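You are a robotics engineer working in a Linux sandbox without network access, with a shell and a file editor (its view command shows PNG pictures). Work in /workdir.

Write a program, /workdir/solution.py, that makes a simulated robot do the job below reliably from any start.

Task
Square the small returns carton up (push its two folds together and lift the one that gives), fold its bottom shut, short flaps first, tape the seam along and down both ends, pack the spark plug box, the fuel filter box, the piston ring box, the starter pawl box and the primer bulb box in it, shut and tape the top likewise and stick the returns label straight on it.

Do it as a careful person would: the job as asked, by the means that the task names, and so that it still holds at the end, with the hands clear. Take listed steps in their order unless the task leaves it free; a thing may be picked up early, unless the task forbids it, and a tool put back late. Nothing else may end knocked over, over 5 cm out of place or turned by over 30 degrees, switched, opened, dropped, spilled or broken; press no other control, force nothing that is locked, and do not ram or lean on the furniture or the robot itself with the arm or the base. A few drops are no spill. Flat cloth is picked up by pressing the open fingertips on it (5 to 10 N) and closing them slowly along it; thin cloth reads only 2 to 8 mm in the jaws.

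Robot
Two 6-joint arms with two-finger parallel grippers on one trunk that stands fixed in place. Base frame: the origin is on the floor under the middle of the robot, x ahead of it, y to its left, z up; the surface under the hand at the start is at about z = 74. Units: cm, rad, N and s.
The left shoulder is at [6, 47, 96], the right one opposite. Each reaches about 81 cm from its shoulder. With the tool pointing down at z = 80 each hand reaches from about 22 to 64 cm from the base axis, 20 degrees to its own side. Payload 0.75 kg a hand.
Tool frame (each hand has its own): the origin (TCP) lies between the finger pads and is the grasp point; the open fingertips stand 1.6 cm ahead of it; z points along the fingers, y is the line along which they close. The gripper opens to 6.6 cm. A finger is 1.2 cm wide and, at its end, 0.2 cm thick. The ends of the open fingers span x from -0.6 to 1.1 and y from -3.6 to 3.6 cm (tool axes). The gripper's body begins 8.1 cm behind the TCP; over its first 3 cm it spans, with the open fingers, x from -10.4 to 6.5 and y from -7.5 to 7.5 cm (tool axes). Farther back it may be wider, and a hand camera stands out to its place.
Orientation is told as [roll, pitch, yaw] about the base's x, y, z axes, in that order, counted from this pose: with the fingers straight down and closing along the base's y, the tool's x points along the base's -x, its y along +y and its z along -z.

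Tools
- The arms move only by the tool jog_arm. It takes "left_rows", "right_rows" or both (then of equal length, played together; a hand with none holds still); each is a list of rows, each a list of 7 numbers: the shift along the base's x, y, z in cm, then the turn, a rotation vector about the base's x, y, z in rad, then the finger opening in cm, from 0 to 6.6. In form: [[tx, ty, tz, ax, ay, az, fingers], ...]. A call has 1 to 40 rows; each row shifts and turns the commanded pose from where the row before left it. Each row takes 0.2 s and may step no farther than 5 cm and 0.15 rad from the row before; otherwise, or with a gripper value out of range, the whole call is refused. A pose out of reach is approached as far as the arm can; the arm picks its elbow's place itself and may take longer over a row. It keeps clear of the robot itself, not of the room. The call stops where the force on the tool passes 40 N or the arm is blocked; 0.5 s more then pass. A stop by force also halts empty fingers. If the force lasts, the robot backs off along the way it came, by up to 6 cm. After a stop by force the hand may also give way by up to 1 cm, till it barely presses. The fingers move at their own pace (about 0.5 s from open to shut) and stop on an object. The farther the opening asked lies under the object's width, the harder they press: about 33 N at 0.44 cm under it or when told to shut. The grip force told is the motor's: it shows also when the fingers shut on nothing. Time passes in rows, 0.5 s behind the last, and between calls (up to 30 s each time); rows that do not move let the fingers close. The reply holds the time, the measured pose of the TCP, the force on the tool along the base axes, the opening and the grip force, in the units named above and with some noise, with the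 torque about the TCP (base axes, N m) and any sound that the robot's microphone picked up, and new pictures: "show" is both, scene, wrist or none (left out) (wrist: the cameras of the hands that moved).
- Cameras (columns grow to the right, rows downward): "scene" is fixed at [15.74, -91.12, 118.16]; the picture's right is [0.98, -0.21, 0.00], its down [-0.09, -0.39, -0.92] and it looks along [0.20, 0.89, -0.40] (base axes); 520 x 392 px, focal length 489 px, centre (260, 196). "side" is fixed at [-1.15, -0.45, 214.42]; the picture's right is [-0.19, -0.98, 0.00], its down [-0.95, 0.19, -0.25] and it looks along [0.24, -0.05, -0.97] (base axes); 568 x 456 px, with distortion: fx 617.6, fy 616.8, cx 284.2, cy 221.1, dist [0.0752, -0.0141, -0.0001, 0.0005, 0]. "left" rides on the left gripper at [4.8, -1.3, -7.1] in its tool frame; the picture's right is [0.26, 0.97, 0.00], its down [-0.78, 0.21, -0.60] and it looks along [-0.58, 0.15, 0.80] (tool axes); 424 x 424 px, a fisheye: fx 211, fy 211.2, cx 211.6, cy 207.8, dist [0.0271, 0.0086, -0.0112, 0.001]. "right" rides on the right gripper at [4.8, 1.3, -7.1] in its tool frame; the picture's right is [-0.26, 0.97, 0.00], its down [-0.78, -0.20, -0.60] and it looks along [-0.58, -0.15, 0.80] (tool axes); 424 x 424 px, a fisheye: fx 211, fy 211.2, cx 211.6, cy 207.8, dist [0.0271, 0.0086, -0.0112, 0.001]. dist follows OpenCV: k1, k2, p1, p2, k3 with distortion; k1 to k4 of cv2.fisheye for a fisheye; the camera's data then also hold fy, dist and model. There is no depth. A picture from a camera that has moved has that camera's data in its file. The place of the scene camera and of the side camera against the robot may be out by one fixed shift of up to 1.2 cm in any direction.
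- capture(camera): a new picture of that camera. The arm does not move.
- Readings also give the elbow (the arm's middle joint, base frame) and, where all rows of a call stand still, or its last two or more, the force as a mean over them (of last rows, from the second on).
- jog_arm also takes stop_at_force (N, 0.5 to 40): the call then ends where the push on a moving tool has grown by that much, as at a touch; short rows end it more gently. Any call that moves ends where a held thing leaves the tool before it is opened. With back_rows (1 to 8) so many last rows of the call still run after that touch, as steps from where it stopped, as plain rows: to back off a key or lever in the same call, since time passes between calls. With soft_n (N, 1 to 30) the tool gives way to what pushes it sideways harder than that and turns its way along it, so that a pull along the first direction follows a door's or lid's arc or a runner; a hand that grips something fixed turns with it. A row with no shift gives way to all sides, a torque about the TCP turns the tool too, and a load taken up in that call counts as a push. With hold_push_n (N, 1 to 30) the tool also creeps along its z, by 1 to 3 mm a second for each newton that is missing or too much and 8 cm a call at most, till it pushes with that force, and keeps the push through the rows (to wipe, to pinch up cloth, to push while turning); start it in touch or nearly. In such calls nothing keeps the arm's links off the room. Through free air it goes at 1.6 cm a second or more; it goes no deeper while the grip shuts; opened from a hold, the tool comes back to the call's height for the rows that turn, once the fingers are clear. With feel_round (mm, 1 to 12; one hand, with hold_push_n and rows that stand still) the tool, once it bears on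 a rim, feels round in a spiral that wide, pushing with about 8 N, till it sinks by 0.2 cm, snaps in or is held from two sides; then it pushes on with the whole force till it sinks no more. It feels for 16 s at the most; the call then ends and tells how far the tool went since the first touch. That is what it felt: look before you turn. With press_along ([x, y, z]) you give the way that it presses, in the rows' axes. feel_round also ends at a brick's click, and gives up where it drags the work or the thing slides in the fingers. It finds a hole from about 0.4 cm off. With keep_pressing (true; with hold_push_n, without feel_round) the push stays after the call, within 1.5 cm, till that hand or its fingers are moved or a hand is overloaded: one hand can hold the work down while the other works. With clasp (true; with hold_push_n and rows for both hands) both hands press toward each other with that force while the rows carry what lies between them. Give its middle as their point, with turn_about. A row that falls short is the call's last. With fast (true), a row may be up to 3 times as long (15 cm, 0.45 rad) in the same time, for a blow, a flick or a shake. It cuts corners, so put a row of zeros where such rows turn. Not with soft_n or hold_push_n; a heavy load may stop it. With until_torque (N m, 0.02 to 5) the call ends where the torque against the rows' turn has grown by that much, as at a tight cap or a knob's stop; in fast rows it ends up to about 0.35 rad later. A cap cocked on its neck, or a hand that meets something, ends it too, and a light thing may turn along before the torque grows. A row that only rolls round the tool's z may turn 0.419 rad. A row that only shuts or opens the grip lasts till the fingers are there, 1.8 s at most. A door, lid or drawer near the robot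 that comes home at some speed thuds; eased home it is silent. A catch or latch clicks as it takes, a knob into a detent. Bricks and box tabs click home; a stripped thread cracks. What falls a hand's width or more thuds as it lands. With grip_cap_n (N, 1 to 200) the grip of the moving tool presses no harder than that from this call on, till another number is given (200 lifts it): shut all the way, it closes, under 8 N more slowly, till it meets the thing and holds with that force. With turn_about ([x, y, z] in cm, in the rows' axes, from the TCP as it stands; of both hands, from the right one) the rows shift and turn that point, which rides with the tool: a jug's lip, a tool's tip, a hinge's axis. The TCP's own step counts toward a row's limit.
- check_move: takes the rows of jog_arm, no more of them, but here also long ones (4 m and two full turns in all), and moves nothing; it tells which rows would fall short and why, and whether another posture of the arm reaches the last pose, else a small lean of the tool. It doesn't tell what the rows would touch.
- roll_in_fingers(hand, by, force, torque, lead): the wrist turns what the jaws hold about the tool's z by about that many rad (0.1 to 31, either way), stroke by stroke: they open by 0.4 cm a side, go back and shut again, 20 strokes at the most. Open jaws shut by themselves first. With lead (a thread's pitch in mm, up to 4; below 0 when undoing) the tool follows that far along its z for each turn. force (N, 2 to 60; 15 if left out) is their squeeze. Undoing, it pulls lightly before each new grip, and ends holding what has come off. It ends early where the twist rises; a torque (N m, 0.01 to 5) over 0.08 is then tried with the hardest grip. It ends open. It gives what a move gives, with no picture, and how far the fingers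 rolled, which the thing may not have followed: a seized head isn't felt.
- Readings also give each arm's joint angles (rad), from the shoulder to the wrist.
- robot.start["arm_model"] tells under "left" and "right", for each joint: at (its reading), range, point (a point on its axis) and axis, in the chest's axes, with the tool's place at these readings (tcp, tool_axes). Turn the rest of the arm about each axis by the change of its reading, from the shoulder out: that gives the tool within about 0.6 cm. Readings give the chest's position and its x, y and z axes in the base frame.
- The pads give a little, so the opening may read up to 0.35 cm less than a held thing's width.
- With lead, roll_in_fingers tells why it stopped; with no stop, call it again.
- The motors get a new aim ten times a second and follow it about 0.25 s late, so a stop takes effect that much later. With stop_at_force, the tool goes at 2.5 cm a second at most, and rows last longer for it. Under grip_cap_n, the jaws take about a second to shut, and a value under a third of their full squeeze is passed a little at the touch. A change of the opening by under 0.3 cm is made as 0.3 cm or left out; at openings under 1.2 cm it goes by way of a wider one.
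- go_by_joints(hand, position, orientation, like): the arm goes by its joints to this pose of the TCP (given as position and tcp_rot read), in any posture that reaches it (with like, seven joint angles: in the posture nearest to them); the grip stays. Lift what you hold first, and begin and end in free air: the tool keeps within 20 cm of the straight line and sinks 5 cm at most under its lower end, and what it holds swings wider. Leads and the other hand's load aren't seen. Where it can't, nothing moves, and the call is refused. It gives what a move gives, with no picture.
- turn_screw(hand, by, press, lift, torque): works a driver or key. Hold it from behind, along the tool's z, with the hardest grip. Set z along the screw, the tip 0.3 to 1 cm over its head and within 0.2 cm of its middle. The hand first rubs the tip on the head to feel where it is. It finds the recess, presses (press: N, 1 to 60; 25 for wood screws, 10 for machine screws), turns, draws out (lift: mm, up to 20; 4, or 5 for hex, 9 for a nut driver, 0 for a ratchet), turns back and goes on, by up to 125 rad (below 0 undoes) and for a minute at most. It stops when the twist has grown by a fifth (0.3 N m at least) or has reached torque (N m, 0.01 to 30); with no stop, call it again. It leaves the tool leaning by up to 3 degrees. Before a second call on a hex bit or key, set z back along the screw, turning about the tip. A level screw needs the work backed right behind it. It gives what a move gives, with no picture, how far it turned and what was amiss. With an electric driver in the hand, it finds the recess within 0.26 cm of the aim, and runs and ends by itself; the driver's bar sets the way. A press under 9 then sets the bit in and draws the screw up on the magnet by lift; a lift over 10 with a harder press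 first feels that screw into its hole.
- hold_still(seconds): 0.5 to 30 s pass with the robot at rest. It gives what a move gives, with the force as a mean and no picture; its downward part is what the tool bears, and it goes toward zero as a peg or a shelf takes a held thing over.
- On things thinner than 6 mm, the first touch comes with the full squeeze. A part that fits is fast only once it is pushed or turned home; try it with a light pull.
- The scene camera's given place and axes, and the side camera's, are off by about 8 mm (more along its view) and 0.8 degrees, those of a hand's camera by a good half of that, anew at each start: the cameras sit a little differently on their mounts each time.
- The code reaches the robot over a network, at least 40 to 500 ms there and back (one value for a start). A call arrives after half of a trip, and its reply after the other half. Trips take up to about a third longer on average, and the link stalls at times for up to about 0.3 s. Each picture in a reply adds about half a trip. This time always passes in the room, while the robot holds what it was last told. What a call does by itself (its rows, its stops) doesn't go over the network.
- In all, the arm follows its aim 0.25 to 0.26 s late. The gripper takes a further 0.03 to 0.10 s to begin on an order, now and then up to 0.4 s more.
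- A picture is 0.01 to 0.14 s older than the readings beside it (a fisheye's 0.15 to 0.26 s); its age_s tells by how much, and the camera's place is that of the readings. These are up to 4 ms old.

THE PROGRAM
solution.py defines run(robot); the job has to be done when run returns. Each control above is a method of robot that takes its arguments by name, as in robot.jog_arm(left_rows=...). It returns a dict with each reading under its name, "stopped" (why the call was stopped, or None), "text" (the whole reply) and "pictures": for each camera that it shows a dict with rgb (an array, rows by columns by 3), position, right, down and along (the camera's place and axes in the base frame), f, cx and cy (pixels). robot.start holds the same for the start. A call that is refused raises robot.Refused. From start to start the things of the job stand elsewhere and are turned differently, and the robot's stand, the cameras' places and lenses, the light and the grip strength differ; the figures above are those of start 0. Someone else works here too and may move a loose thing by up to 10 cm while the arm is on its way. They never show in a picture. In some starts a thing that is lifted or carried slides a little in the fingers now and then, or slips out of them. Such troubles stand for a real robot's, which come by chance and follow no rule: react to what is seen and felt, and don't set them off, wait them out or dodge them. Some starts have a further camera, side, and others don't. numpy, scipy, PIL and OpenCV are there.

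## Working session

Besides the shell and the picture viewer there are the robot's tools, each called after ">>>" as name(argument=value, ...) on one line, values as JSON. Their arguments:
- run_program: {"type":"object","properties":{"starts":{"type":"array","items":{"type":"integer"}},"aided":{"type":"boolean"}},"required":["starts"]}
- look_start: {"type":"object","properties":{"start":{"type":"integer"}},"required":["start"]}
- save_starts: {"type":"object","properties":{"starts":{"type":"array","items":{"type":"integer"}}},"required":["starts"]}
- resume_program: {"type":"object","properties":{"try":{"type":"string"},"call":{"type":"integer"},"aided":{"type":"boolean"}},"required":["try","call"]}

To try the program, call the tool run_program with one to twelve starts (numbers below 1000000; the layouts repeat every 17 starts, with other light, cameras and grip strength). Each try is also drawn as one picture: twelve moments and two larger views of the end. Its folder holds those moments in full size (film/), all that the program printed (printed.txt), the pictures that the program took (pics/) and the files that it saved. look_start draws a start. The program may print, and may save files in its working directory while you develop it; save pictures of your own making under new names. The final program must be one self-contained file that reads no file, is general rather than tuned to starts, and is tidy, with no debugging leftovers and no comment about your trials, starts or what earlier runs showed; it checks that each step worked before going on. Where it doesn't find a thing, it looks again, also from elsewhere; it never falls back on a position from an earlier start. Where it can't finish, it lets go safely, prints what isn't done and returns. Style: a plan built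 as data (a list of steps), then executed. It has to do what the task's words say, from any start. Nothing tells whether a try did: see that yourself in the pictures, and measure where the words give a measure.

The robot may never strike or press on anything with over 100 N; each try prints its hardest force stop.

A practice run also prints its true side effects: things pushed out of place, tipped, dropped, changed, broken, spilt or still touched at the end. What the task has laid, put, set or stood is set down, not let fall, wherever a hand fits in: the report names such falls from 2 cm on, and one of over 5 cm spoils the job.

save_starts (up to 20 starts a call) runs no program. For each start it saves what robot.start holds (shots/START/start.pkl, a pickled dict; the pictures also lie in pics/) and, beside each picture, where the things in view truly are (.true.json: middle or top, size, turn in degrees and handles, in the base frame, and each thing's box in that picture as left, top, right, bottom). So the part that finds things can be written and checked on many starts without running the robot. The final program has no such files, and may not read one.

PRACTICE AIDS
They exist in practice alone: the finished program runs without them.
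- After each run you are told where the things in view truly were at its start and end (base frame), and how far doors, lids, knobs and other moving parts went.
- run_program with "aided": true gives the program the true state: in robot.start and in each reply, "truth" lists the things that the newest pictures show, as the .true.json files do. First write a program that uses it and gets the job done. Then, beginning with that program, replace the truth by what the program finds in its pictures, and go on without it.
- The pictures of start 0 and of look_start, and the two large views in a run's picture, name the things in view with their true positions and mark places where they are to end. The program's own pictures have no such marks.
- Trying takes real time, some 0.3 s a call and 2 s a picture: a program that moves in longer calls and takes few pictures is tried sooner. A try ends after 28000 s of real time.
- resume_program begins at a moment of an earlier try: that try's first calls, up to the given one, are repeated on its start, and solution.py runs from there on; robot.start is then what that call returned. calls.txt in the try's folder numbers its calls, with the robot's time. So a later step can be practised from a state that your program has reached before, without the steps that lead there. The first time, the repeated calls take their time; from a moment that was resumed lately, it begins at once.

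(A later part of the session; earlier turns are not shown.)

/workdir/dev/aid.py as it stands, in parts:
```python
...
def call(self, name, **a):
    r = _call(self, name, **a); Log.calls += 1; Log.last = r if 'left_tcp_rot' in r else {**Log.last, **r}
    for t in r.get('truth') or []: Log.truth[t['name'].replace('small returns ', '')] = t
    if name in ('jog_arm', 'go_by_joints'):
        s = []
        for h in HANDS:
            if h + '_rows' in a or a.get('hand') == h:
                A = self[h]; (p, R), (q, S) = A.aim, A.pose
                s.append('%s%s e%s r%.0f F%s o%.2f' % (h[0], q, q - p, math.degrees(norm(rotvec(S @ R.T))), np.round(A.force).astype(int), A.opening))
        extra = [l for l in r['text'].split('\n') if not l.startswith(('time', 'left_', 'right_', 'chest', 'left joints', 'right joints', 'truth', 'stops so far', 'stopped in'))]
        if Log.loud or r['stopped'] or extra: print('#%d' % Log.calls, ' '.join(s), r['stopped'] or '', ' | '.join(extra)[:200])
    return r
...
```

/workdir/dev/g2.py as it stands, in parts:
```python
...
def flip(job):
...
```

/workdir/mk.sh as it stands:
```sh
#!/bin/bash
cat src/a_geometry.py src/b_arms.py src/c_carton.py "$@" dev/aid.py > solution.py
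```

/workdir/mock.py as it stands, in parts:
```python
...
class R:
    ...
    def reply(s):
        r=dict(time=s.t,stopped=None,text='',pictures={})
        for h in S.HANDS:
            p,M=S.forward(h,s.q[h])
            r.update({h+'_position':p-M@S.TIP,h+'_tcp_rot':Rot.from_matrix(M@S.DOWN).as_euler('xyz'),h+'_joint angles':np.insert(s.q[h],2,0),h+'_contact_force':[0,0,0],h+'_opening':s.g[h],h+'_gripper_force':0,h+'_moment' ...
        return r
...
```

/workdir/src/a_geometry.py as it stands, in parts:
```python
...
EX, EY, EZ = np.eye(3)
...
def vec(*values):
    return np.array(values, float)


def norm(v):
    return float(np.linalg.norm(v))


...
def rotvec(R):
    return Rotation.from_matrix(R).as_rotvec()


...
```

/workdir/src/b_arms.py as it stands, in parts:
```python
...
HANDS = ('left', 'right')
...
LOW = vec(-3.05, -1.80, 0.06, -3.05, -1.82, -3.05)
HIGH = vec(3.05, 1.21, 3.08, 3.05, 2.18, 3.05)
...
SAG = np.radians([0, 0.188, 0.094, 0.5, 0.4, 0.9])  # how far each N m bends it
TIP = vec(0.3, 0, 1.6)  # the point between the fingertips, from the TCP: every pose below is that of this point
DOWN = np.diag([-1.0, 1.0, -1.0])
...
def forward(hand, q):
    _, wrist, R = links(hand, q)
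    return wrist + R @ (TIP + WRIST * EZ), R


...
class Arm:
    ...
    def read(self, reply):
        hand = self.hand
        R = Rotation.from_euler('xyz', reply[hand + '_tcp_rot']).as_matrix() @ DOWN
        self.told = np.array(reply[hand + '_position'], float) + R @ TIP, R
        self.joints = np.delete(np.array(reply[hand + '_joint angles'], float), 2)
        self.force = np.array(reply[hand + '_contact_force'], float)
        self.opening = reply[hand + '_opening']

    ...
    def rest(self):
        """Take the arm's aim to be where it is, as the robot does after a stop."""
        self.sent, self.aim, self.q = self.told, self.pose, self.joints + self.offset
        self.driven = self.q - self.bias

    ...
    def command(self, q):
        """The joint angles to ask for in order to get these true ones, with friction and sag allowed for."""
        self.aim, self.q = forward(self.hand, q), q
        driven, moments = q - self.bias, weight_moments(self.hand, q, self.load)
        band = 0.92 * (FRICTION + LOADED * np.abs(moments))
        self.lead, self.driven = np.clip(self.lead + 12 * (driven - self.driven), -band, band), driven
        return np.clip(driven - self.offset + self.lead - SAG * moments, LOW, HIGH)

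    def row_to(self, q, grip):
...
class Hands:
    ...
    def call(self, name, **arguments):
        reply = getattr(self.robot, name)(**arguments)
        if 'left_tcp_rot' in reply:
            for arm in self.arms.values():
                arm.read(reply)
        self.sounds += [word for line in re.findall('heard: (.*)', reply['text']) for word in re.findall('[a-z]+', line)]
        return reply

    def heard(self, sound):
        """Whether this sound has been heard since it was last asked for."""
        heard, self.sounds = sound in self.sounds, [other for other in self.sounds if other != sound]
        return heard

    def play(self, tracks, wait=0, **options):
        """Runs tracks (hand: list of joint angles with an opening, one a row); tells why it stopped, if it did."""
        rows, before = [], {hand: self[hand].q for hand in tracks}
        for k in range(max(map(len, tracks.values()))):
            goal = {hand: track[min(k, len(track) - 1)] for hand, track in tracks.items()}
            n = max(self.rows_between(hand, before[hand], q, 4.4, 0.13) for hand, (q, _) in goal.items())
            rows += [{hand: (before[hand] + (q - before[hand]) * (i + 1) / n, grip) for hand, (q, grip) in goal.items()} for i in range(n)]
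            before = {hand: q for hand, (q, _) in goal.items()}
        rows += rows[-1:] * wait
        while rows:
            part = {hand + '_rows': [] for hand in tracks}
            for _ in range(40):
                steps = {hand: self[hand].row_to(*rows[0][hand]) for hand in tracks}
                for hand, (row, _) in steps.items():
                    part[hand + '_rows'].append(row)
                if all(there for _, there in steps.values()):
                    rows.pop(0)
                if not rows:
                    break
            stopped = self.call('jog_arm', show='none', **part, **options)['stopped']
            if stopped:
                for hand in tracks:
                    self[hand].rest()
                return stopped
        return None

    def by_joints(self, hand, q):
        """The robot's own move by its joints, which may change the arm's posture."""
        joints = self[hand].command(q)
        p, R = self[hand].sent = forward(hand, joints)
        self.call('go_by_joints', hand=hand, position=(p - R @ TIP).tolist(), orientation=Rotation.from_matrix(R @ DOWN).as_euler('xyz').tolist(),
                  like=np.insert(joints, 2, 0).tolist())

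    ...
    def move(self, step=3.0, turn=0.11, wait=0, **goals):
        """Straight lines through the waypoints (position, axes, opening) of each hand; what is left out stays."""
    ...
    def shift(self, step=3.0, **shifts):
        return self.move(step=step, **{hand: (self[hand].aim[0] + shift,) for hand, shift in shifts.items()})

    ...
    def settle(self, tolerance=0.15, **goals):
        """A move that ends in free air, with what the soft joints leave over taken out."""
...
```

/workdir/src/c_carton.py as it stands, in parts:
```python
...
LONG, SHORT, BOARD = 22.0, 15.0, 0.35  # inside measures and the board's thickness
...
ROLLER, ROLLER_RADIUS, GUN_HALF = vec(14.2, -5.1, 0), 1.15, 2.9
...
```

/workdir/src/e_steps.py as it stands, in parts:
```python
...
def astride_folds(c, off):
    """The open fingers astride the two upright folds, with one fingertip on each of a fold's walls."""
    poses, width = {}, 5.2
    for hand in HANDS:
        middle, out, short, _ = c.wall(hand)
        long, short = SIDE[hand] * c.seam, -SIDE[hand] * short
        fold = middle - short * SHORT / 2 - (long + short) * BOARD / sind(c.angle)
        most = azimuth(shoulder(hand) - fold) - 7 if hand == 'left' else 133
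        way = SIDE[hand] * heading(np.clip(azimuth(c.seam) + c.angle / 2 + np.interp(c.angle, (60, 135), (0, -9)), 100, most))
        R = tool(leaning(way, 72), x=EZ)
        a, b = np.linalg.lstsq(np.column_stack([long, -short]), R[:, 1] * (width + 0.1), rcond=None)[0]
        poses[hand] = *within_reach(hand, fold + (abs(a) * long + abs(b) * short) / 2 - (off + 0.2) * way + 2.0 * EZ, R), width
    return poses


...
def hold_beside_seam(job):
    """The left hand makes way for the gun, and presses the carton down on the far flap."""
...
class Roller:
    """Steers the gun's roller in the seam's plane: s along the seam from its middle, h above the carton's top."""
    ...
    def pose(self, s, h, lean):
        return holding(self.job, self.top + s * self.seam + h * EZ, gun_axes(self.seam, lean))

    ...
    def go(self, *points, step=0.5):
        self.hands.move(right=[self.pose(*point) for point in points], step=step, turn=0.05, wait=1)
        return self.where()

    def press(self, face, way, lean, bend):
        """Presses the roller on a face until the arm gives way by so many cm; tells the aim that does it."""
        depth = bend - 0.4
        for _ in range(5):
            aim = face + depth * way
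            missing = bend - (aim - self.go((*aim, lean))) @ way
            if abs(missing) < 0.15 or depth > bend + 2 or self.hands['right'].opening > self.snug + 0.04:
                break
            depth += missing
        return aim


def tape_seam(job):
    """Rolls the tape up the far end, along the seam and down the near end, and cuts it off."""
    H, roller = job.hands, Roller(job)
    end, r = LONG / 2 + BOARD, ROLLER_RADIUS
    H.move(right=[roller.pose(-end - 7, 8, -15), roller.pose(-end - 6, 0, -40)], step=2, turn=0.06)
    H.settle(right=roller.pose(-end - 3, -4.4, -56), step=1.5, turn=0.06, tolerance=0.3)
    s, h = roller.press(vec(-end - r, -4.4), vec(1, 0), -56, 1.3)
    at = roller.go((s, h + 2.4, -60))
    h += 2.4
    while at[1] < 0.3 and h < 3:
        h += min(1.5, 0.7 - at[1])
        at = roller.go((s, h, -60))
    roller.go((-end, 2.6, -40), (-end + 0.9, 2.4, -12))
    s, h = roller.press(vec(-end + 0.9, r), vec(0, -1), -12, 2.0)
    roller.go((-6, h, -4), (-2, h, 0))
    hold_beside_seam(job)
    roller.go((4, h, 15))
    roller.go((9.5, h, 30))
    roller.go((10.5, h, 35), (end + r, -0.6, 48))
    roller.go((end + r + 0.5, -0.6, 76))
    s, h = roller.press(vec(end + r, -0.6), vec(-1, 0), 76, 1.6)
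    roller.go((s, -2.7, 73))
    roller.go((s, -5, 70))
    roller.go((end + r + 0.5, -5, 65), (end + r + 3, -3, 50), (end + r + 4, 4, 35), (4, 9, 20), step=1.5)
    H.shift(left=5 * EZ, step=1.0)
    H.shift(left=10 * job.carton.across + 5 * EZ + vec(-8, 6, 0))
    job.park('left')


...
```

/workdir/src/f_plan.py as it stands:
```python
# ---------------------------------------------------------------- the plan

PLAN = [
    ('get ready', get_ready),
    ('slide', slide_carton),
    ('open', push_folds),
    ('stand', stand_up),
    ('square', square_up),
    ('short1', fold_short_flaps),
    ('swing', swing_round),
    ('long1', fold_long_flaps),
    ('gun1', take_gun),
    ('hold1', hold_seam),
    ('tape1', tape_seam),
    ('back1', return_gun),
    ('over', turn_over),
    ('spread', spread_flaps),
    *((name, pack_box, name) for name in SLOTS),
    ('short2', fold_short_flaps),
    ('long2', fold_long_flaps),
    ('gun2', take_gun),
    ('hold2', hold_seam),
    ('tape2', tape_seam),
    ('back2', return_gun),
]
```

```bash
cd /workdir && python mont.py 35 3.5 2 '161_side:180,100,350,290' '185_scene:180,80,400,260' && ls runs/035_start0/film
```

```text
(665, 1540, 3)
00_29s.png
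01_48s.png
02_91s.png
03_107s.png
04_144s.png
05_167s.png
06_229s.png
07_250s.png
08_280s.png
09_315s.png
10_356s.png
11_381s.png
```

View /workdir/view/a.png

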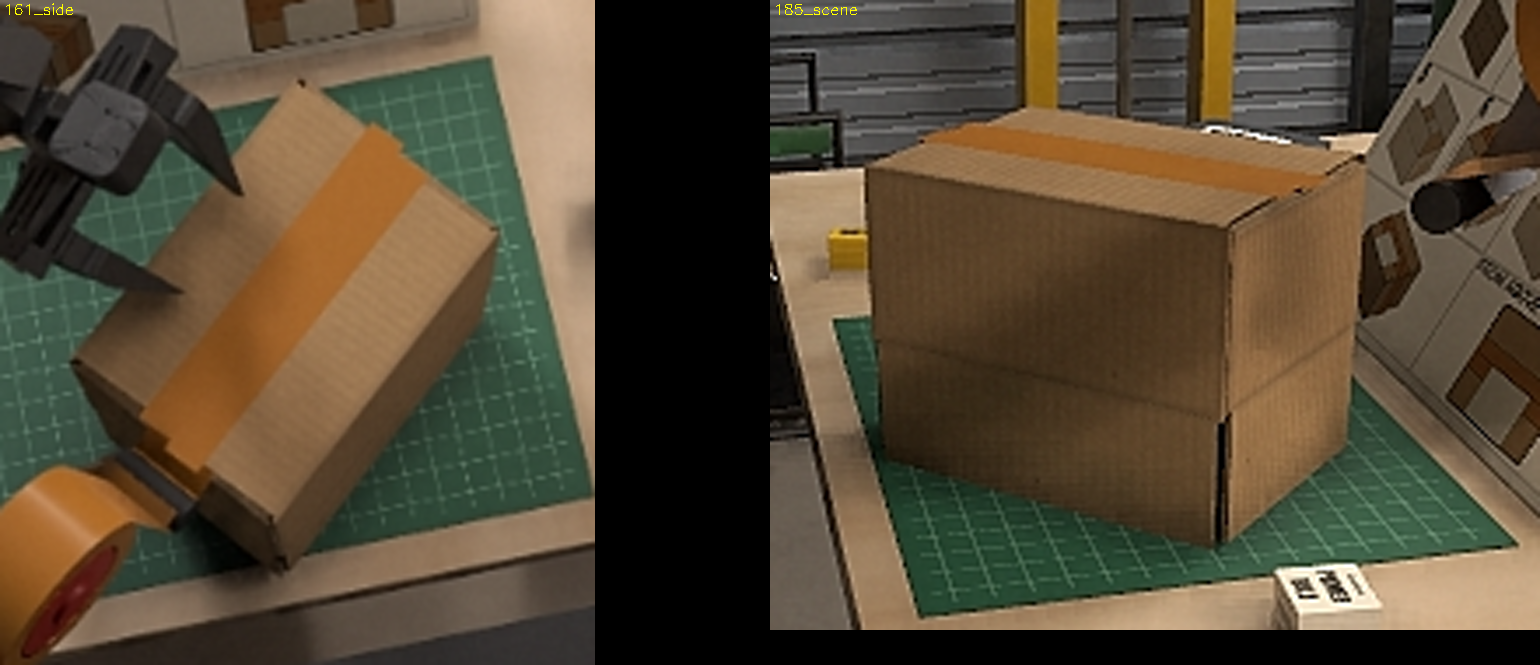

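```bash
cd /workdir && python - <<'E'
s=open('src/b_arms.py').read()
s=s.replace('''        return np.clip(driven - self.offset + self.lead - SAG * moments, LOW, HIGH)
''','''        ahead = self.lead - SAG * moments
        ahead *= min(1, MOST_AHEAD / (norm(forward(self.hand, q + ahead)[0] - self.aim[0]) + 1e-9))
        return np.clip(driven - self.offset + ahead, LOW, HIGH)
''')
s=s.replace("TIP = vec(0.3","MOST_AHEAD = 4.0  # cm: a command that runs farther ahead of a slow hand makes the robot take the arm for blocked\nTIP = vec(0.3")
s=s.replace('''        self.sounds += [word for line in re.findall('heard: (.*)', reply['text']) for word in re.findall('[a-z]+', line)]
        return reply

    def heard(self, sound):
        """Whether this sound has been heard since it was last asked for."""
        heard, self.sounds = sound in self.sounds, [other for other in self.sounds if other != sound]
''','''        self.sounds += [word for line in re.findall('heard: (.*)', reply['text']) for word in re.findall('[a-z]+', line)]
        return reply

    def heard(self, sound):
        """How often this sound has been heard since it was last asked for."""
        heard, self.sounds = self.sounds.count(sound), [other for other in self.sounds if other != sound]
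''')
s=s.replace('''                for hand in tracks:
                    self[hand].rest()
                return stopped
''','''                for hand in HANDS:
                    self.by_joints(hand, self[hand].joints + self[hand].offset if hand in tracks else self[hand].q)
                return stopped
''')
open('src/b_arms.py','w').write(s)
s=open('dev/aid.py').read()
s=s.replace("""'%s%s e%s r%.0f F%s o%.2f' % (h[0], q, q - p, math.degrees(norm(rotvec(S @ R.T))), np.round(A.force).astype(int), A.opening)""",
"""'%s%s e%s r%.0f lag%.1f F%s o%.2f' % (h[0], q, q - p, math.degrees(norm(rotvec(S @ R.T))), norm(A.sent[0] - A.told[0]), np.round(A.force).astype(int), A.opening)""")
open('dev/aid.py','w').write(s)
s=open('src/e_steps.py').read()
a=s.index('    def press(self, face'); b=s.index('    roller.go((end + r + 0.5, -5, 65)')
s=s[:a]+'''    def press(self, face, way, lean, bends, listen=True):
        """Presses the roller on a face, with the arm giving way by more and more cm, until the tape is heard to stick; tells the aim that does it."""
        aim, bend, depth = face, 0, 0
        for wanted in bends:
            depth += wanted - bend
            aim = face + depth * way
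            bend = (aim - self.go((*aim, lean))) @ way
            if (listen and self.hands.heard('rip')) or self.hands['right'].opening > self.snug + 0.04:
                break
        return aim


def tape_seam(job):
    """Rolls the tape up the far end, along the seam and down the near end, and cuts it off."""
    H, roller = job.hands, Roller(job)
    end, r = LONG / 2 + BOARD, ROLLER_RADIUS
    H.move(right=[roller.pose(-end - 7, 8, -15), roller.pose(-end - 6, 0, -40)], step=2, turn=0.06)
    H.settle(right=roller.pose(-end - 3, -4.2, -56), step=1.5, turn=0.06, tolerance=0.3)
    H.heard('rip')
    s, h = roller.press(vec(-end - r, -4.2), vec(1, 0), -56, (0.9, 1.2, 1.4, 1.6, 1.8, 2.0))
    for k in range(5):
        h += 1.1
        at = roller.go((s + 0.1, h, -58))
    roller.go((-end, 2.6, -40), (-end + 0.9, 2.4, -12))
    s, h = roller.press(vec(-end + 0.9, r), vec(0, -1), -12, (1.6, 2.0), False)
    roller.go((-6, h, -4), (-2, h, 0))
    hold_beside_seam(job)
    roller.go((4, h, 15))
    roller.go((9.5, h, 30))
    roller.go((10.5, h, 35), (end + r, -0.6, 48))
    roller.go((end + r + 0.5, -0.6, 76))
    H.heard('rip')
    s, h = roller.press(vec(end + r, -0.9), vec(-1, 0), 76, (0.9, 1.2, 1.4, 1.6, 1.8, 2.0))
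    roller.go((s - 0.1, -2.0, 75))
    roller.go((s - 0.1, -3.0, 73))
    roller.go((s - 0.1, -4.0, 71))
    roller.go((s - 0.1, -5, 70))
'''+s[b:]
open('src/e_steps.py','w').write(s)
E
./mk.sh dev/truth_eyes.py src/e_steps.py src/f_plan.py; python mock.py - | grep -E 'tape|FAIL'
```

```text
== tape1 {}
== tape2 {}
```

>>> resume_program(try="035_start0", call=102, aided=true)

```text
start 0: the program ran to its end; ended at 379 s after 66 calls; force stops 0; side effects: none; picture: runs/036_start0/film.png
truly, at the start (base frame, cm): spark plug box middle [31.5, 33.1, 75.3], turned 164.0 degrees; small returns carton inside top [40.7, 3.6, 82.0], turned -96.0 degrees; fuel filter box middle [41.8, 29.2, 75.7], turned -172.0 degrees; piston ring box middle [31.1, -32.0, 75.0], turned -162.0 degrees; starter pawl box middle [32.7, -45.3, 75.2], turned -3.0 degrees; primer bulb box middle [44.4, -26.8, 75.6], turned -94.0 degrees; returns label middle [57.4, 33.2, 81.5], turned -53.0 degrees; small returns carton left bottom flap middle [37.0, 7.5, 75.0], turned to 0.0 degrees (shut 90.0, open 0.0); small returns carton back bottom flap middle [34.8, -10.9, 75.3], turned to 0.0 degrees (shut 90.0, open 0.0); small returns carton left wall middle [45.4, 6.7, 75.0], turned to 2.0 degrees (shut 90.0, open 0.0); small returns carton right bottom flap middle [34.8, -14.4, 74.6], turned to -0.0 degrees (shut 90.0, open 0.0); small returns carton front bottom flap middle [36.2, 4.0, 74.4], turned to 0.0 degrees (shut 90.0, open 0.0); small returns carton back wall middle [43.6, -11.8, 75.3], turned to 178.0 degrees (shut 90.0, open 0.0); small returns carton right wall middle [43.3, -15.3, 74.6], turned to 2.0 degrees (shut 90.0, open 0.0); small returns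 carton left top flap middle [53.9, 5.8, 75.0], turned to 0.0 degrees (shut 90.0, open 0.0); label feeder middle [59.5, 34.8, 77.7], turned -53.0 degrees
truly, at the end (base frame, cm): small returns carton middle [32.2, -7.2, 86.8], turned -48.0 degrees; spark plug box middle [31.5, 33.1, 75.3], turned 164.0 degrees; small returns carton inside top [38.0, -2.1, 91.3], turned -48.0 degrees; fuel filter box middle [41.8, 29.2, 75.7], turned -172.0 degrees; piston ring box middle [31.1, -32.0, 75.0], turned -162.0 degrees; starter pawl box middle [32.7, -45.3, 75.2], turned -3.0 degrees; primer bulb box middle [44.4, -26.8, 75.6], turned -94.0 degrees; returns label middle [57.4, 33.2, 81.5], turned -53.0 degrees; small returns carton front bottom flap middle [35.1, -4.7, 91.9], turned to 90.2 degrees (shut 90.0, open 0.0); small returns carton left wall middle [30.8, 6.0, 86.8], turned to 87.4 degrees (shut 90.0, open 0.0); small returns carton right bottom flap middle [43.2, -7.8, 91.5], turned to 90.1 degrees (shut 90.0, open 0.0); small returns carton left bottom flap middle [33.2, 3.1, 91.3], turned to 92.7 degrees (shut 90.0, open 0.0); small returns carton right wall middle [45.6, -10.7, 86.8], turned to 87.4 degrees (shut 90.0, open 0.0); small returns carton front top flap middle [32.3, -7.2, 78.0], turned to 1.1 degrees (shut 90.0, open 0.0); small returns carton back bottom flap middle [41.3, 0.0, 91.9], turned to 90.3 degrees (shut 90.0, open 0.0); small returns carton left top flap middle [30.8, 6.0, 78.4], turned to 0.0 degrees (shut 90.0, open 0.0)
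truly, parts that move: small returns carton left bottom flap turns from 90 (shut) to 0 (open) degrees: 0 at the start, 0 to 92.8 on the way, 92.7 at the end; small returns carton back bottom flap turns from 90 (shut) to 0 (open) degrees: 0 at the start, 0 to 90.3 on the way, 90.3 at the end; small returns carton left wall turns from 90 (shut) to 0 (open) degrees: 2 at the start, 2 to 87.7 on the way, 87.4 at the end; small returns carton right bottom flap turns from 90 (shut) to 0 (open) degrees: -0 at the start, -0 to 90.2 on the way, 90.1 at the end; small returns carton front bottom flap turns from 90 (shut) to 0 (open) degrees: 0 at the start, 0 to 90.4 on the way, 90.2 at the end; small returns carton back wall turns from 90 (shut) to 0 (open) degrees: 178 at the start, 92.3 to 178 on the way, 92.6 at the end; small returns carton right wall turns from 90 (shut) to 0 (open) degrees: 2 at the start, 2 to 87.7 on the way, 87.4 at the end; small returns carton left top flap turns from 90 (shut) to 0 (open) degrees: 0 at the start, 0 to 0 on the way, 0 at the end
3.93 true 12.39 -4.10 lat 1.00 [1.36, -0.92, -2.44]
#146 r[19.  21.8 98.7] e[-0.5  0.2 -0.6] r3 lag5.1 F[-1 10 -7] o2.18  
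     cmd [10.6 -3.  73. ] kin 11.48 -4.47 true 12.36 -4.67 lat 0.94 [1.35, -0.92, -2.4]
#148 r[19.3 21.5 98.4] e[-0.5  0.2 -0.5] r3 lag5.0 F[-2 10 -6] o2.18  
     cmd [10.6 -4.  71. ] kin 11.47 -5.36 true 12.32 -5.51 lat 0.97 [1.34, -0.92, -2.35]
#150 r[19.5 21.3 98.2] e[-0.4  0.1 -0.1] r3 lag2.1 F[-1  1 -3] o2.18  
     cmd [10.6 -5.  70. ] kin 11.46 -6.02 true 12.34 -6.15 lat 0.85 [1.32, -0.93, -2.3]
#152 r[ 34.5   5.  122.9] e[-0.1  0.1  0.1] r2 lag3.7 F[ 1  5 -4] o2.18  heard: snap
     cmd [ 4  9 20] kin 4.88 8.97 true 5.73 9.10 lat 0.67 [1.58, -0.49, -1.89]
#154 l[42.2  1.3 95.6] e[ 0.1 -0.1  0.5] r2 lag3.1 F[-1  1 -3] o6.60  
#155 l[ 41.8  14.  100.4] e[ 0.3 -0.1  0.3] r1 lag2.2 F[ 6 -3  0] o6.60  
#156 l[ 27.   29.8 103. ] e[-0.  -0.2 -0. ] r1 lag0.7 F[ 4 -2  2] o6.60  
== tape1: call 157 t350
#158 r[ 59.  -25.9 114.9] e[-0.1 -0.   0.2] r1 lag1.8 F[-5 -1 -6] o2.17  
   held [21.8  4.2 -2.2] [2.3 0.5 0.5]
#160 r[ 60.9 -30.8 106.4] e[ 0.  -0.   0.2] r1 lag1.6 F[-6  1 -3] o2.17  
#161 r[ 57.5 -31.4  96.6] e[0.  0.1 0.2] r2 lag1.4 F[-5  2 -3] o2.17  
#162 r[ 57.5 -31.5  94.5] e[0.1 0.  0.1] r2 lag1.6 F[-5  2 -3] o2.17  
WARN right [ 46.1 -33.6  75.2] margin -0.02 [ 0.3  0.6  1.8 -3.  -0.8  0. ] [ 0.3  0.6  1.8 -3.1 -0.8  0.1]
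#163 r[ 46.7 -33.4  75.6] e[0.6 0.2 0.5] r2 lag0.2 F[1 0 0] o2.17  
#164 r[ 46.7 -33.4  75.6] e[0.6 0.2 0.4] r1 lag0.2 F[2 0 1] o2.17  
WARN right [ 46.1 -33.6  75.2] margin -0.02 [ 0.3  0.6  1.8 -3.1 -0.8  0.1] [ 0.3  0.6  1.8 -3.1 -0.8  0.1]
#165 r[ 46.6 -33.4  75.5] e[0.5 0.2 0.4] r1 lag0.2 F[2 0 1] o4.97  
WARN right [ 46.1 -33.8  77.8] margin -0.03 [ 0.3  0.6  1.8 -3.1 -0.8  0.1] [ 0.3  0.5  1.8 -3.1 -0.8  0.1]
WARN right [ 46.2 -33.9  80.5] margin -0.03 [ 0.3  0.5  1.8 -3.1 -0.8  0.1] [ 0.3  0.4  1.8 -3.1 -0.9  0.1]
WARN right [ 46.2 -34.   83.2] margin -0.03 [ 0.3  0.4  1.8 -3.1 -0.9  0.1] [ 0.3  0.4  1.8 -3.1 -1.   0.1]
WARN right [ 46.3 -34.1  85.8] margin -0.04 [ 0.3  0.4  1.8 -3.1 -1.   0.1] [ 0.3  0.3  1.7 -3.1 -1.1  0.1]
WARN right [ 46.3 -34.2  88.5] margin -0.04 [ 0.3  0.3  1.7 -3.1 -1.1  0.1] [ 0.3  0.3  1.7 -3.1 -1.1  0.1]
WARN right [ 46.4 -34.4  91.1] margin -0.04 [ 0.3  0.3  1.7 -3.1 -1.1  0.1] [ 0.3  0.3  1.7 -3.1 -1.2  0.1]
#166 r[ 46.5 -34.2  91.5] e[0.2 0.2 0.3] r1 lag2.1 F[ 0  1 -3] o4.97  
#167 r[ 27.  -30.  103.3] e[-0.   0.   0.3] r1 lag0.5 F[3 2 1] o4.97  
== back1: call 168 t379
```

```bash
cd /workdir && cut -c1-190 runs/036_start0/printed.txt | head -64
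```

```text
resumed after hold1 00260.00_33_3_93_59_-29_115.pkl 00260.00_33_3_93_59_-29_115
#103 r[ 62.5 -26.4 106.4] e[-0.2 -0.1  0.3] r1 lag1.1 F[ 0  0 -2] o2.17  
#104 r[ 62.8 -26.7  96.9] e[-0.1 -0.2  0.2] r1 lag1.3 F[ 0  1 -2] o2.17  
#105 r[ 62.9 -26.4  96.8] e[0.  0.1 0.2] r0 lag1.7 F[-6  0 -3] o2.17  
#106 r[ 61.5 -25.4  97. ] e[ 0.5 -0.9  0.4] r2 lag3.5 F[ 9 -4 -7] o2.17  heard: rip
     cmd [-11.6  -4.2 -56. ] kin -12.72 -4.19 true -12.63 -4.99 lat -0.01 [-0.64, -0.87, 1.34]
#108 r[ 61.6 -25.3  97.2] e[ 0.4 -0.7  0.2] r2 lag4.2 F[ 2 -4 -8] o2.18  
     cmd [-11.5  -3.1 -58. ] kin -12.61 -3.72 true -12.74 -4.95 lat -0.10 [-0.66, -0.87, 1.37]
#110 r[ 61.6 -25.4  98.3] e[ 0.5 -0.8  0.2] r2 lag4.2 F[ 1 -2 -8] o2.18  
     cmd [-11.5  -2.  -58. ] kin -12.61 -2.37 true -12.66 -3.39 lat -0.09 [-0.67, -0.84, 1.4]
#112 r[ 61.6 -25.4  99.5] e[ 0.4 -0.8  0.3] r2 lag4.1 F[ 2 -2 -8] o2.18  
     cmd [-11.5  -0.9 -58. ] kin -12.61 -1.33 true -12.69 -2.49 lat -0.09 [-0.69, -0.82, 1.42]
#114 r[ 61.6 -25.3 100.5] e[ 0.5 -0.7  0.2] r2 lag4.2 F[ 2 -3 -8] o2.18  
     cmd [-11.5   0.2 -58. ] kin -12.62 -0.33 true -12.78 -1.45 lat -0.31 [-0.71, -0.8, 1.45]
#116 r[ 61.5 -25.2 101.9] e[ 0.3 -0.5  0.4] r1 lag3.9 F[ 2 -2 -6] o2.18  
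     cmd [-11.5   1.3 -58. ] kin -12.17 1.58 true -12.24 0.37 lat -0.13 [-0.72, -0.78, 1.51]
#118 r[ 52.4 -14.8 115.1] e[0.1 0.1 0.3] r1 lag4.0 F[ 2  0 -7] o2.17  
#119 r[ 52.5 -14.8 115.2] e[0.1 0.  0.3] r1 lag3.9 F[ 2  1 -7] o2.17  
     cmd [-10.4   2.4 -12. ] kin -10.15 2.88 true -10.72 2.56 lat -0.49 [-0.47, -0.31, 0.65]
#121 r[ 52.3 -14.9 113.3] e[-0.1  0.   1.3] r3 lag0.3 F[2 1 5] o2.17  heard: snap, rip
     cmd [-10.4  -0.5 -12. ] kin -9.41 1.27 true -9.37 1.16 lat -0.35 [-0.37, -0.4, 0.57]
#123 r[ 52.4 -14.9 113.2] e[ 0.  -0.   1.5] r4 lag0.4 F[0 0 5] o2.17  
     cmd [-10.4  -0.7 -12. ] kin -9.31 1.19 true -9.11 1.09 lat -0.30 [-0.36, -0.41, 0.57]
#125 r[ 43.8  -5.4 114.8] e[ 0.1 -0.1  1.7] r3 lag0.5 F[-1 -4  2] o2.17  heard: rip, rip, rip, rip, rip
     cmd [-2.  -0.7  0. ] kin -1.29 1.13 true -1.16 1.15 lat -0.54 [0.53, -0.39, -0.47]
#127 l[33.4  3.  94.9] e[ 0.1  0.1 -0.2] r0 lag3.0 F[ 0 -1 -3] o6.60  
#128 l[42.2  1.6 94.4] e[0.2 0.2 0.5] r2 lag1.1 F[-8  6  0] o6.60  
#129 l[42.1  1.  92.8] e[ 0.1 -0.4  2.6] r4 lag1.5 F[ 5 -2 20] o6.57  
#130 r[ 36.    3.3 115.2] e[ 0.1 -0.1  1.8] r2 lag0.5 F[-1 -5  3] o2.17  heard: rip, rip, rip
     cmd [ 4.  -0.7 15. ] kin 4.16 1.00 true 4.44 1.16 lat -0.52 [1.06, -0.56, -1.24]
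#132 r[ 28.4  11.6 113.8] e[ 0.  -0.1  1.6] r2 lag0.7 F[ 1 -5  2] o2.17  heard: rip, rip, rip
     cmd [ 9.5 -0.7 30. ] kin 9.50 0.80 true 9.51 1.10 lat -0.07 [1.3, -0.73, -1.73]
#134 r[ 22.3  18.6 109.3] e[-0.   0.1  0.3] r3 lag2.2 F[ 0 -8 -5] o2.17  
     cmd [12.5 -0.6 48. ] kin 13.41 -0.88 true 13.61 -0.46 lat 0.51 [1.44, -0.84, -2.13]
#136 r[ 17.3  23.9 101. ] e[-0.2  0.1  0.3] r3 lag2.4 F[  0 -10  -4] o2.17  
     cmd [13.  -0.6 76. ] kin 13.76 -1.33 true 14.26 -0.89 lat 0.59 [1.44, -0.92, -2.62]
#138 r[18.3 23.  96.8] e[-0.1  0.2 -3.5] r2 lag8.0 F[ -2  16 -10] o2.17  
     cmd [11.6 -0.9 76. ] kin 11.85 -4.33 true 12.48 -3.95 lat 0.85 [1.4, -0.92, -2.56]
#140 r[18.1 22.4 94.3] e[-0.9  0.3 -6. ] r4 lag10.6 F[ 0 -4 -4] o2.18 stopped in row 3 (right hand): the arm was blocked; the commanded pose is now the measured one heard: rip
#141 l[42.2  0.8 92.8] e[ 0.1 -0.6  2.7] r4 lag1.6 F[-5  5 14] o6.58  
#142 r[18.1 22.6 94.5] e[-0.1  0.1  0.3] r3 lag2.3 F[ 0 -8 -2] o2.18  
     cmd [10.7 -0.9 76. ] kin 12.31 -7.84 true 13.24 -8.07 lat 1.42 [1.39, -0.9, -2.44]
#144 r[18.7 22.  98.6] e[-0.6  0.2 -1. ] r3 lag5.5 F[-2  8 -6] o2.18  
     cmd [10.6 -2.  75. ] kin 11.51 -3.93 true 12.39 -4.10 lat 1.00 [1.36, -0.92, -2.44]
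#146 r[19.  21.8 98.7] e[-0.5  0.2 -0.6] r3 lag5.1 F[-1 10 -7] o2.18  
     cmd [10.6 -3.  73. ] kin 11.48 -4.47 true 12.36 -4.67 lat 0.94 [1.35, -0.92, -2.4]
#148 r[19.3 21.5 98.4] e[-0.5  0.2 -0.5] r3 lag5.0 F[-2 10 -6] o2.18  
     cmd [10.6 -4.  71. ] kin 11.47 -5.36 true 12.32 -5.51 lat 0.97 [1.34, -0.92, -2.35]
#150 r[19.5 21.3 98.2] e[-0.4  0.1 -0.1] r3 lag2.1 F[-1  1 -3] o2.18  
     cmd [10.6 -5.  70. ] kin 11.46 -6.02 true 12.34 -6.15 lat 0.85 [1.32, -0.93, -2.3]
#152 r[ 34.5   5.  122.9] e[-0.1  0.1  0.1] r2 lag3.7 F[ 1  5 -4] o2.18  heard: snap
     cmd [ 4  9 20] kin 4.88 8.97 true 5.73 9.10 lat 0.67 [1.58, -0.49, -1.89]
#154 l[42.2  1.3 95.6] e[ 0.1 -0.1  0.5] r2 lag3.1 F[-1  1 -3] o6.60  
#155 l[ 41.8  14.  100.4] e[ 0.3 -0.1  0.3] r1 lag2.2 F[ 6 -3  0] o6.60  
#156 l[ 27.   29.8 103. ] e[-0.  -0.2 -0. ] r1 lag0.7 F[ 4 -2  2] o6.60  
== tape1: call 157 t350
#158 r[ 59.  -25.9 114.9] e[-0.1 -0.   0.2] r1 lag1.8 F[-5 -1 -6] o2.17  
   held [21.8  4.2 -2.2] [2.3 0.5 0.5]
#160 r[ 60.9 -30.8 106.4] e[ 0.  -0.   0.2] r1 lag1.6 F[-6  1 -3] o2.17  
#161 r[ 57.5 -31.4  96.6] e[0.  0.1 0.2] r2 lag1.4 F[-5  2 -3] o2.17  
#162 r[ 57.5 -31.5  94.5] e[0.1 0.  0.1] r2 lag1.6 F[-5  2 -3] o2.17  
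WARN right [ 46.1 -33.6  75.2] margin -0.02 [ 0.3  0.6  1.8 -3.  -0.8  0. ] [ 0.3  0.6  1.8 -3.1 -0.8  0.1]
#163 r[ 46.7 -33.4  75.6] e[0.6 0.2 0.5] r2 lag0.2 F[1 0 0] o2.17  
#164 r[ 46.7 -33.4  75.6] e[0.6 0.2 0.4] r1 lag0.2 F[2 0 1] o2.17  
```

```bash
cd /workdir
python - <<'E'
s=open('src/b_arms.py').read()
s=s.replace('''        ahead = self.lead - SAG * moments
        ahead *= min(1, MOST_AHEAD / (norm(forward(self.hand, q + ahead)[0] - self.aim[0]) + 1e-9))
        return np.clip(driven - self.offset + ahead, LOW, HIGH)
''','''        return np.clip(driven - self.offset + self.lead - SAG * moments, LOW, HIGH)
''')
s=s.replace("MOST_AHEAD = 4.0  # cm: a command that runs farther ahead of a slow hand makes the robot take the arm for blocked\n","")
open('src/b_arms.py','w').write(s)
s=open('src/e_steps.py').read()
a=s.index('    def press(self, face'); b=s.index('    H.shift(left=5 * EZ, step=1.0)')
s=s[:a]+'''    def press(self, face, way, lean, bends, slide=vec(0, 0)):
        """Presses the roller on a face, with the arm giving way by more and more cm, until the tape is heard to stick; tells the aim that does it."""
        aim, bend, depth = face, 0, 0
        for k, wanted in enumerate(bends):
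            depth += wanted - bend
            aim = face + depth * way + k * slide
            bend = (aim - self.go((*aim, lean))) @ way
            if self.hands.heard('rip') or self.hands['right'].opening > self.snug + 0.04:
                break
        return aim


def tape_seam(job):
    """Rolls the tape up the far end, along the seam and down the near end, and cuts it off."""
    H, roller = job.hands, Roller(job)
    end, r = LONG / 2 + BOARD, ROLLER_RADIUS
    H.move(right=[roller.pose(-end - 7, 8, -15), roller.pose(-end - 6, 0, -40)], step=2, turn=0.06)
    H.settle(right=roller.pose(-end - 3, -3.6, -57), step=1.5, turn=0.06, tolerance=0.3)
    H.heard('rip')
    for h in (-4.4, -2.4, -0.5):
        roller.go((-end - r - 0.8, h + 0.6, -57))
        s, h = roller.press(vec(-end - r, h), vec(1, 0), -57, (1.1, 1.4, 1.7, 2.0), vec(0, -0.1))
        roller.go((-end - r - 0.8, h, -57))
    roller.go((-end - r - 0.5, 2, -50), (-end + 0.6, 2.4, -8))
    s, h = roller.press(vec(-end + 0.6, r), vec(0, -1), -8, (1.4, 1.8, 2.2))
    h -= 0.3
    roller.go((-6, h, -6), (-2, h, -4))
    hold_beside_seam(job)
    roller.go((4, h, 0))
    roller.go((10.8, h, 5))
    roller.go((11.3, 1.8, 10), (12, 1.8, 50), step=1.0)
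    roller.go((end + r, 0, 56), (end + r - 1.8, -1.2, 73))
    roller.go((end + r - 1.8, -3.2, 72))
    roller.go((end + r - 1.8, -5, 70))
    roller.go((end + r + 0.5, -5, 65), (end + r + 3, -3, 50), (end + r + 4, 4, 35), (4, 9, 20), step=1.5)
'''+s[b:]
open('src/e_steps.py','w').write(s)
E
./mk.sh dev/truth_eyes.py src/e_steps.py src/f_plan.py; for m in 36.5 48.5; do MATX=$m python mock.py - | grep -E 'tape|FAIL'; done
```

```text
== tape1 {}
== tape2 {}
== tape1 {}
== tape2 {}
```

>>> resume_program(try="035_start0", call=102, aided=true)

```text
start 0: the program ran to its end; ended at 372 s after 64 calls; force stops 0; side effects: none; picture: runs/037_start0/film.png
truly, at the start (base frame, cm): spark plug box middle [31.5, 33.1, 75.3], turned 164.0 degrees; small returns carton inside top [40.7, 3.6, 82.0], turned -96.0 degrees; fuel filter box middle [41.8, 29.2, 75.7], turned -172.0 degrees; piston ring box middle [31.1, -32.0, 75.0], turned -162.0 degrees; starter pawl box middle [32.7, -45.3, 75.2], turned -3.0 degrees; primer bulb box middle [44.4, -26.8, 75.6], turned -94.0 degrees; returns label middle [57.4, 33.2, 81.5], turned -53.0 degrees; small returns carton left bottom flap middle [37.0, 7.5, 75.0], turned to 0.0 degrees (shut 90.0, open 0.0); small returns carton back bottom flap middle [34.8, -10.9, 75.3], turned to 0.0 degrees (shut 90.0, open 0.0); small returns carton left wall middle [45.4, 6.7, 75.0], turned to 2.0 degrees (shut 90.0, open 0.0); small returns carton right bottom flap middle [34.8, -14.4, 74.6], turned to -0.0 degrees (shut 90.0, open 0.0); small returns carton front bottom flap middle [36.2, 4.0, 74.4], turned to 0.0 degrees (shut 90.0, open 0.0); small returns carton back wall middle [43.6, -11.8, 75.3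], turned to 178.0 degrees (shut 90.0, open 0.0); small returns carton right wall middle [43.3, -15.3, 74.6], turned to 2.0 degrees (shut 90.0, open 0.0); small returns carton left top flap middle [53.9, 5.8, 75.0], turned to 0.0 degrees (shut 90.0, open 0.0); label feeder middle [59.5, 34.8, 77.7], turned -53.0 degrees
truly, at the end (base frame, cm): small returns carton middle [72.6, -53.4, 86.6], turned -39.0 degrees; spark plug box middle [31.5, 33.1, 75.3], turned 164.0 degrees; fuel filter box middle [41.8, 29.2, 75.7], turned -172.0 degrees; piston ring box middle [31.1, -32.0, 75.0], turned -162.0 degrees; starter pawl box middle [32.7, -45.3, 75.2], turned -3.0 degrees; primer bulb box middle [43.0, -29.6, 75.6], turned -133.0 degrees; returns label middle [57.4, 33.2, 81.5], turned -53.0 degrees; red tape gun middle [53.9, -30.7, 76.9], turned 15.0 degrees; label feeder middle [59.5, 34.8, 77.7], turned -53.0 degrees
truly, parts that move: small returns carton left bottom flap turns from 90 (shut) to 0 (open) degrees: 0 at the start, 0 to 92.8 on the way, 92.4 at the end; small returns carton back bottom flap turns from 90 (shut) to 0 (open) degrees: 0 at the start, 0 to 90.3 on the way, 90.2 at the end; small returns carton left wall turns from 90 (shut) to 0 (open) degrees: 2 at the start, 2 to 87.4 on the way, 87.4 at the end; small returns carton right bottom flap turns from 90 (shut) to 0 (open) degrees: -0 at the start, -0 to 90.1 on the way, 89.9 at the end; small returns carton front bottom flap turns from 90 (shut) to 0 (open) degrees: 0 at the start, 0 to 90.3 on the way, 90.2 at the end; small returns carton back wall turns from 90 (shut) to 0 (open) degrees: 178 at the start, 92.6 to 178 on the way, 92.6 at the end; small returns carton right wall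 turns from 90 (shut) to 0 (open) degrees: 2 at the start, 2 to 87.4 on the way, 87.4 at the end; small returns carton left top flap turns from 90 (shut) to 0 (open) degrees: 0 at the start, 0 to 1.4 on the way, 1.4 at the end
]
#135 r[ 34.3   5.2 115.1] e[ 0.5 -0.4  1.6] r2 lag0.6 F[-1 -6  2] o2.17  heard: rip, rip
     cmd [10.8 -0.6  5. ] kin 10.61 1.05 true 10.64 1.16 lat -0.71 [1.16, -0.59, -1.16]
#137 r[ 22.5  18.3 111.2] e[ 0.3 -0.2  0.3] r2 lag2.2 F[ 0 -7 -6] o2.17  
     cmd [12.   1.8 50. ] kin 12.25 1.65 true 12.48 2.06 lat 0.61 [1.48, -0.84, -2.25]
#139 r[ 19.1  21.8 101.7] e[-0.3  0.1  0.6] r4 lag2.2 F[-1 -3 -3] o2.17  
     cmd [10.7 -1.2 73. ] kin 11.67 -1.83 true 12.47 -1.89 lat 0.61 [1.38, -0.92, -2.46]
#141 r[19.1 21.6 99.8] e[-0.5  0.   0.4] r2 lag1.9 F[-2  4 -2] o2.18  heard: rip
     cmd [10.7 -3.2 72. ] kin 11.48 -3.62 true 12.31 -3.79 lat 1.07 [1.35, -0.92, -2.4]
#143 r[19.4 21.3 98.7] e[-0.4 -0.   0.4] r2 lag1.8 F[-2  5 -3] o2.18  
     cmd [10.7 -5.  70. ] kin 11.46 -5.34 true 12.31 -5.63 lat 1.02 [1.33, -0.93, -2.33]
#145 r[20.1 21.7 99.2] e[-14.5  16.8 -23.7] r34 lag35.9 F[ 0 -3 -3] o2.18 stopped in row 9 (right hand): the arm was blocked; the commanded pose is now the measured one 
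#146 l[42.2  0.8 92.8] e[ 0.1 -0.6  2.7] r4 lag1.6 F[-6  4 14] o6.58  
#147 r[20.1 21.6 99.4] e[ 0.1 -0.1  0.3] r1 lag2.4 F[ 0 -7 -4] o2.18  
     cmd [ 4  9 20] kin 14.88 -8.80 true 15.79 -8.94 lat 1.51 [1.46, -0.9, -2.21]
#149 l[42.2  1.2 95.2] e[ 0.1 -0.1  0.1] r2 lag3.5 F[ 0  0 -2] o6.60  
#150 l[ 41.9  13.9 100.5] e[ 0.3 -0.2  0.4] r2 lag2.1 F[ 6 -4  0] o6.60  
#151 l[ 27.2  29.8 103.2] e[ 0.2 -0.2  0.2] r1 lag0.6 F[ 4 -3  1] o6.60  
== tape1: call 152 t341
#153 r[23.3 17.7 90.6] e[-35.8  43.6 -24.1] r64 lag64.5 F[-1  1 -5] o2.17 stopped in row 4 (right hand): the arm was blocked; the commanded pose is now the measured one heard: snap
#154 l[ 27.  30. 103.] e[-0.  0.  0.] r0 lag0.6 F[ 4 -2  1] o6.60  
#155 r[23.9 17.1 89.8] e[ 0.  -0.   0.2] r1 lag2.1 F[ 0 -5 -2] o2.17  
   held [21.3  3.6 -3.5] [-0.4  3.6 -0.5]
#157 r[ 60.5 -30.8 106. ] e[-0.2 -0.   0.3] r0 lag1.7 F[-5  1 -3] o2.17  
#158 r[ 60.8 -30.7 105.9] e[0.  0.1 0.2] r0 lag1.5 F[-5  1 -1] o2.17  
#159 r[ 57.6 -31.7  96.1] e[ 0.  -0.1  0.1] r1 lag1.5 F[-6  2 -2] o2.17  
#160 r[ 57.7 -31.7  94.2] e[ 0.1 -0.1  0.1] r1 lag1.5 F[-6  1 -2] o2.17  
#161 r[ 47.6 -32.9  77.1] e[1.1 0.8 1.8] r3 lag1.7 F[ 0  2 25] o2.17  
#162 r[ 47.7 -33.1  77. ] e[1.2 0.6 1.8] r3 lag1.7 F[ 2  1 24] o2.17  
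#163 r[ 47.2 -33.5  75.9] e[0.7 0.2 0.7] r1 lag0.6 F[4 0 8] o4.97  
#164 r[ 47.8 -34.9  91.3] e[0.  0.1 0.2] r0 lag2.0 F[ 0  0 -2] o4.97  
#165 r[ 26.9 -29.9 103.1] e[-0.1  0.1  0.1] r0 lag0.5 F[2 2 1] o4.97  
== back1: call 166 t372
```

```bash
cd /workdir && cut -c1-190 runs/037_start0/printed.txt | head -46
```

```text
resumed after hold1 00260.00_33_3_93_59_-29_115.pkl 00260.00_33_3_93_59_-29_115
#103 r[ 62.6 -26.5 106.4] e[-0.2 -0.1  0.3] r1 lag1.2 F[ 1  0 -2] o2.17  
#104 r[ 62.9 -26.7  97.1] e[-0.1 -0.1  0.3] r1 lag1.3 F[ 1  1 -2] o2.17  
#105 r[ 62.2 -26.   97. ] e[-0.  -0.1  0.4] r1 lag3.6 F[ 5  1 -8] o2.17  
     cmd [-13.3  -3.8 -57. ] kin -13.48 -3.72 true -13.27 -4.22 lat 0.04 [-0.7, -0.89, 1.41]
#107 r[ 61.4 -25.5  96.6] e[ 0.4 -1.1  0.5] r2 lag3.6 F[ 9 -4 -7] o2.17  heard: rip
     cmd [-11.4  -4.4 -57. ] kin -12.73 -4.47 true -12.68 -5.18 lat -0.22 [-0.63, -0.9, 1.33]
#109 r[ 62.3 -26.   96.4] e[ 0.1 -0.2  0.4] r1 lag1.8 F[-5 -1 -2] o2.17  
     cmd [-13.3  -4.4 -57. ] kin -13.63 -4.47 true -13.65 -5.39 lat 0.02 [-0.69, -0.9, 1.39]
#111 r[ 62.3 -26.2  99. ] e[ 0.  -0.3  0.3] r1 lag4.2 F[-1  1 -8] o2.17  
     cmd [-13.3  -1.8 -57. ] kin -13.74 -1.96 true -13.73 -2.79 lat -0.07 [-0.72, -0.85, 1.44]
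#113 r[ 61.4 -25.5  98.6] e[ 0.4 -1.1  0.5] r2 lag3.6 F[ 8 -3 -7] o2.17  heard: rip
     cmd [-11.4  -2.4 -57. ] kin -12.71 -2.53 true -12.73 -3.47 lat -0.17 [-0.66, -0.86, 1.37]
#115 r[ 62.3 -26.   98.4] e[ 0.  -0.1  0.3] r1 lag1.9 F[-4 -1 -2] o2.17  
     cmd [-13.3  -2.4 -57. ] kin -13.57 -2.53 true -13.58 -3.39 lat -0.05 [-0.72, -0.87, 1.43]
#117 r[ 62.3 -26.  100.9] e[ 0.  -0.2  0.3] r1 lag4.2 F[ 1  0 -7] o2.17  
     cmd [-13.3   0.1 -57. ] kin -13.60 -0.01 true -13.54 -0.71 lat 0.15 [-0.76, -0.82, 1.49]
#119 r[ 61.4 -25.5 100.3] e[ 0.4 -1.1  0.3] r2 lag3.8 F[ 9 -3 -6] o2.17  heard: rip
     cmd [-11.4  -0.5 -57. ] kin -12.72 -0.82 true -12.69 -1.56 lat -0.01 [-0.69, -0.83, 1.42]
#121 r[ 62.2 -25.9 100.3] e[-0.  -0.1  0.4] r1 lag1.8 F[-4  0 -2] o2.17  
     cmd [-13.3  -0.5 -57. ] kin -13.54 -0.58 true -13.51 -1.49 lat 0.03 [-0.75, -0.83, 1.48]
#123 r[ 53.5 -16.2 113.5] e[ 0.1 -0.1  0.2] r1 lag4.1 F[ 0  0 -8] o2.17  
#124 r[ 51.7 -14.2 115.7] e[ 0.1 -0.1  0.3] r0 lag4.0 F[ 1 -1 -8] o2.17  
     cmd [-10.8   2.4  -8. ] kin -10.78 2.76 true -11.09 2.67 lat -0.18 [-0.43, -0.29, 0.53]
#126 r[ 51.6 -14.4 114.2] e[ 0.  -0.3  1.5] r2 lag0.4 F[ 1 -1  5] o2.17  heard: rip
     cmd [-10.8  -0.2  -8. ] kin -10.76 1.23 true -11.05 1.13 lat -0.17 [-0.34, -0.39, 0.44]
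#128 r[ 45.   -6.8 114.6] e[ 0.3 -0.4  1.7] r3 lag0.6 F[-2 -4  2] o2.17  heard: rip, rip
     cmd [-2.  -0.6 -4. ] kin -1.83 1.22 true -1.77 1.18 lat -0.50 [0.42, -0.38, -0.31]
#130 l[33.3  3.1 95. ] e[ 0.   0.2 -0.2] r0 lag2.9 F[-1  0 -3] o6.60  
#131 l[42.2  1.4 94.4] e[ 0.1 -0.   0.5] r2 lag1.0 F[-7  6  0] o6.60  
#132 l[42.   0.8 92.8] e[-0.1 -0.5  2.6] r4 lag1.6 F[ 4 -3 20] o6.58  
#133 r[ 40.1  -1.3 114.9] e[ 0.4 -0.5  1.6] r3 lag0.6 F[-1 -4  2] o2.17  heard: rip, rip, rip
     cmd [ 4.  -0.6  0. ] kin 3.90 1.12 true 3.99 1.12 lat -0.49 [0.86, -0.46, -0.79]
#135 r[ 34.3   5.2 115.1] e[ 0.5 -0.4  1.6] r2 lag0.6 F[-1 -6  2] o2.17  heard: rip, rip
     cmd [10.8 -0.6  5. ] kin 10.61 1.05 true 10.64 1.16 lat -0.71 [1.16, -0.59, -1.16]
#137 r[ 22.5  18.3 111.2] e[ 0.3 -0.2  0.3] r2 lag2.2 F[ 0 -7 -6] o2.17  
     cmd [12.   1.8 50. ] kin 12.25 1.65 true 12.48 2.06 lat 0.61 [1.48, -0.84, -2.25]
#139 r[ 19.1  21.8 101.7] e[-0.3  0.1  0.6] r4 lag2.2 F[-1 -3 -3] o2.17  
     cmd [10.7 -1.2 73. ] kin 11.67 -1.83 true 12.47 -1.89 lat 0.61 [1.38, -0.92, -2.46]
#141 r[19.1 21.6 99.8] e[-0.5  0.   0.4] r2 lag1.9 F[-2  4 -2] o2.18  heard: rip
     cmd [10.7 -3.2 72. ] kin 11.48 -3.62 true 12.31 -3.79 lat 1.07 [1.35, -0.92, -2.4]
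#143 r[19.4 21.3 98.7] e[-0.4 -0.   0.4] r2 lag1.8 F[-2  5 -3] o2.18  
     cmd [10.7 -5.  70. ] kin 11.46 -5.34 true 12.31 -5.63 lat 1.02 [1.33, -0.93, -2.33]
#145 r[20.1 21.7 99.2] e[-14.5  16.8 -23.7] r34 lag35.9 F[ 0 -3 -3] o2.18 stopped in row 9 (right hand): the arm was blocked; the commanded pose is now the measured one 
#146 l[42.2  0.8 92.8] e[ 0.1 -0.6  2.7] r4 lag1.6 F[-6  4 14] o6.58  
#147 r[20.1 21.6 99.4] e[ 0.1 -0.1  0.3] r1 lag2.4 F[ 0 -7 -4] o2.18  
```

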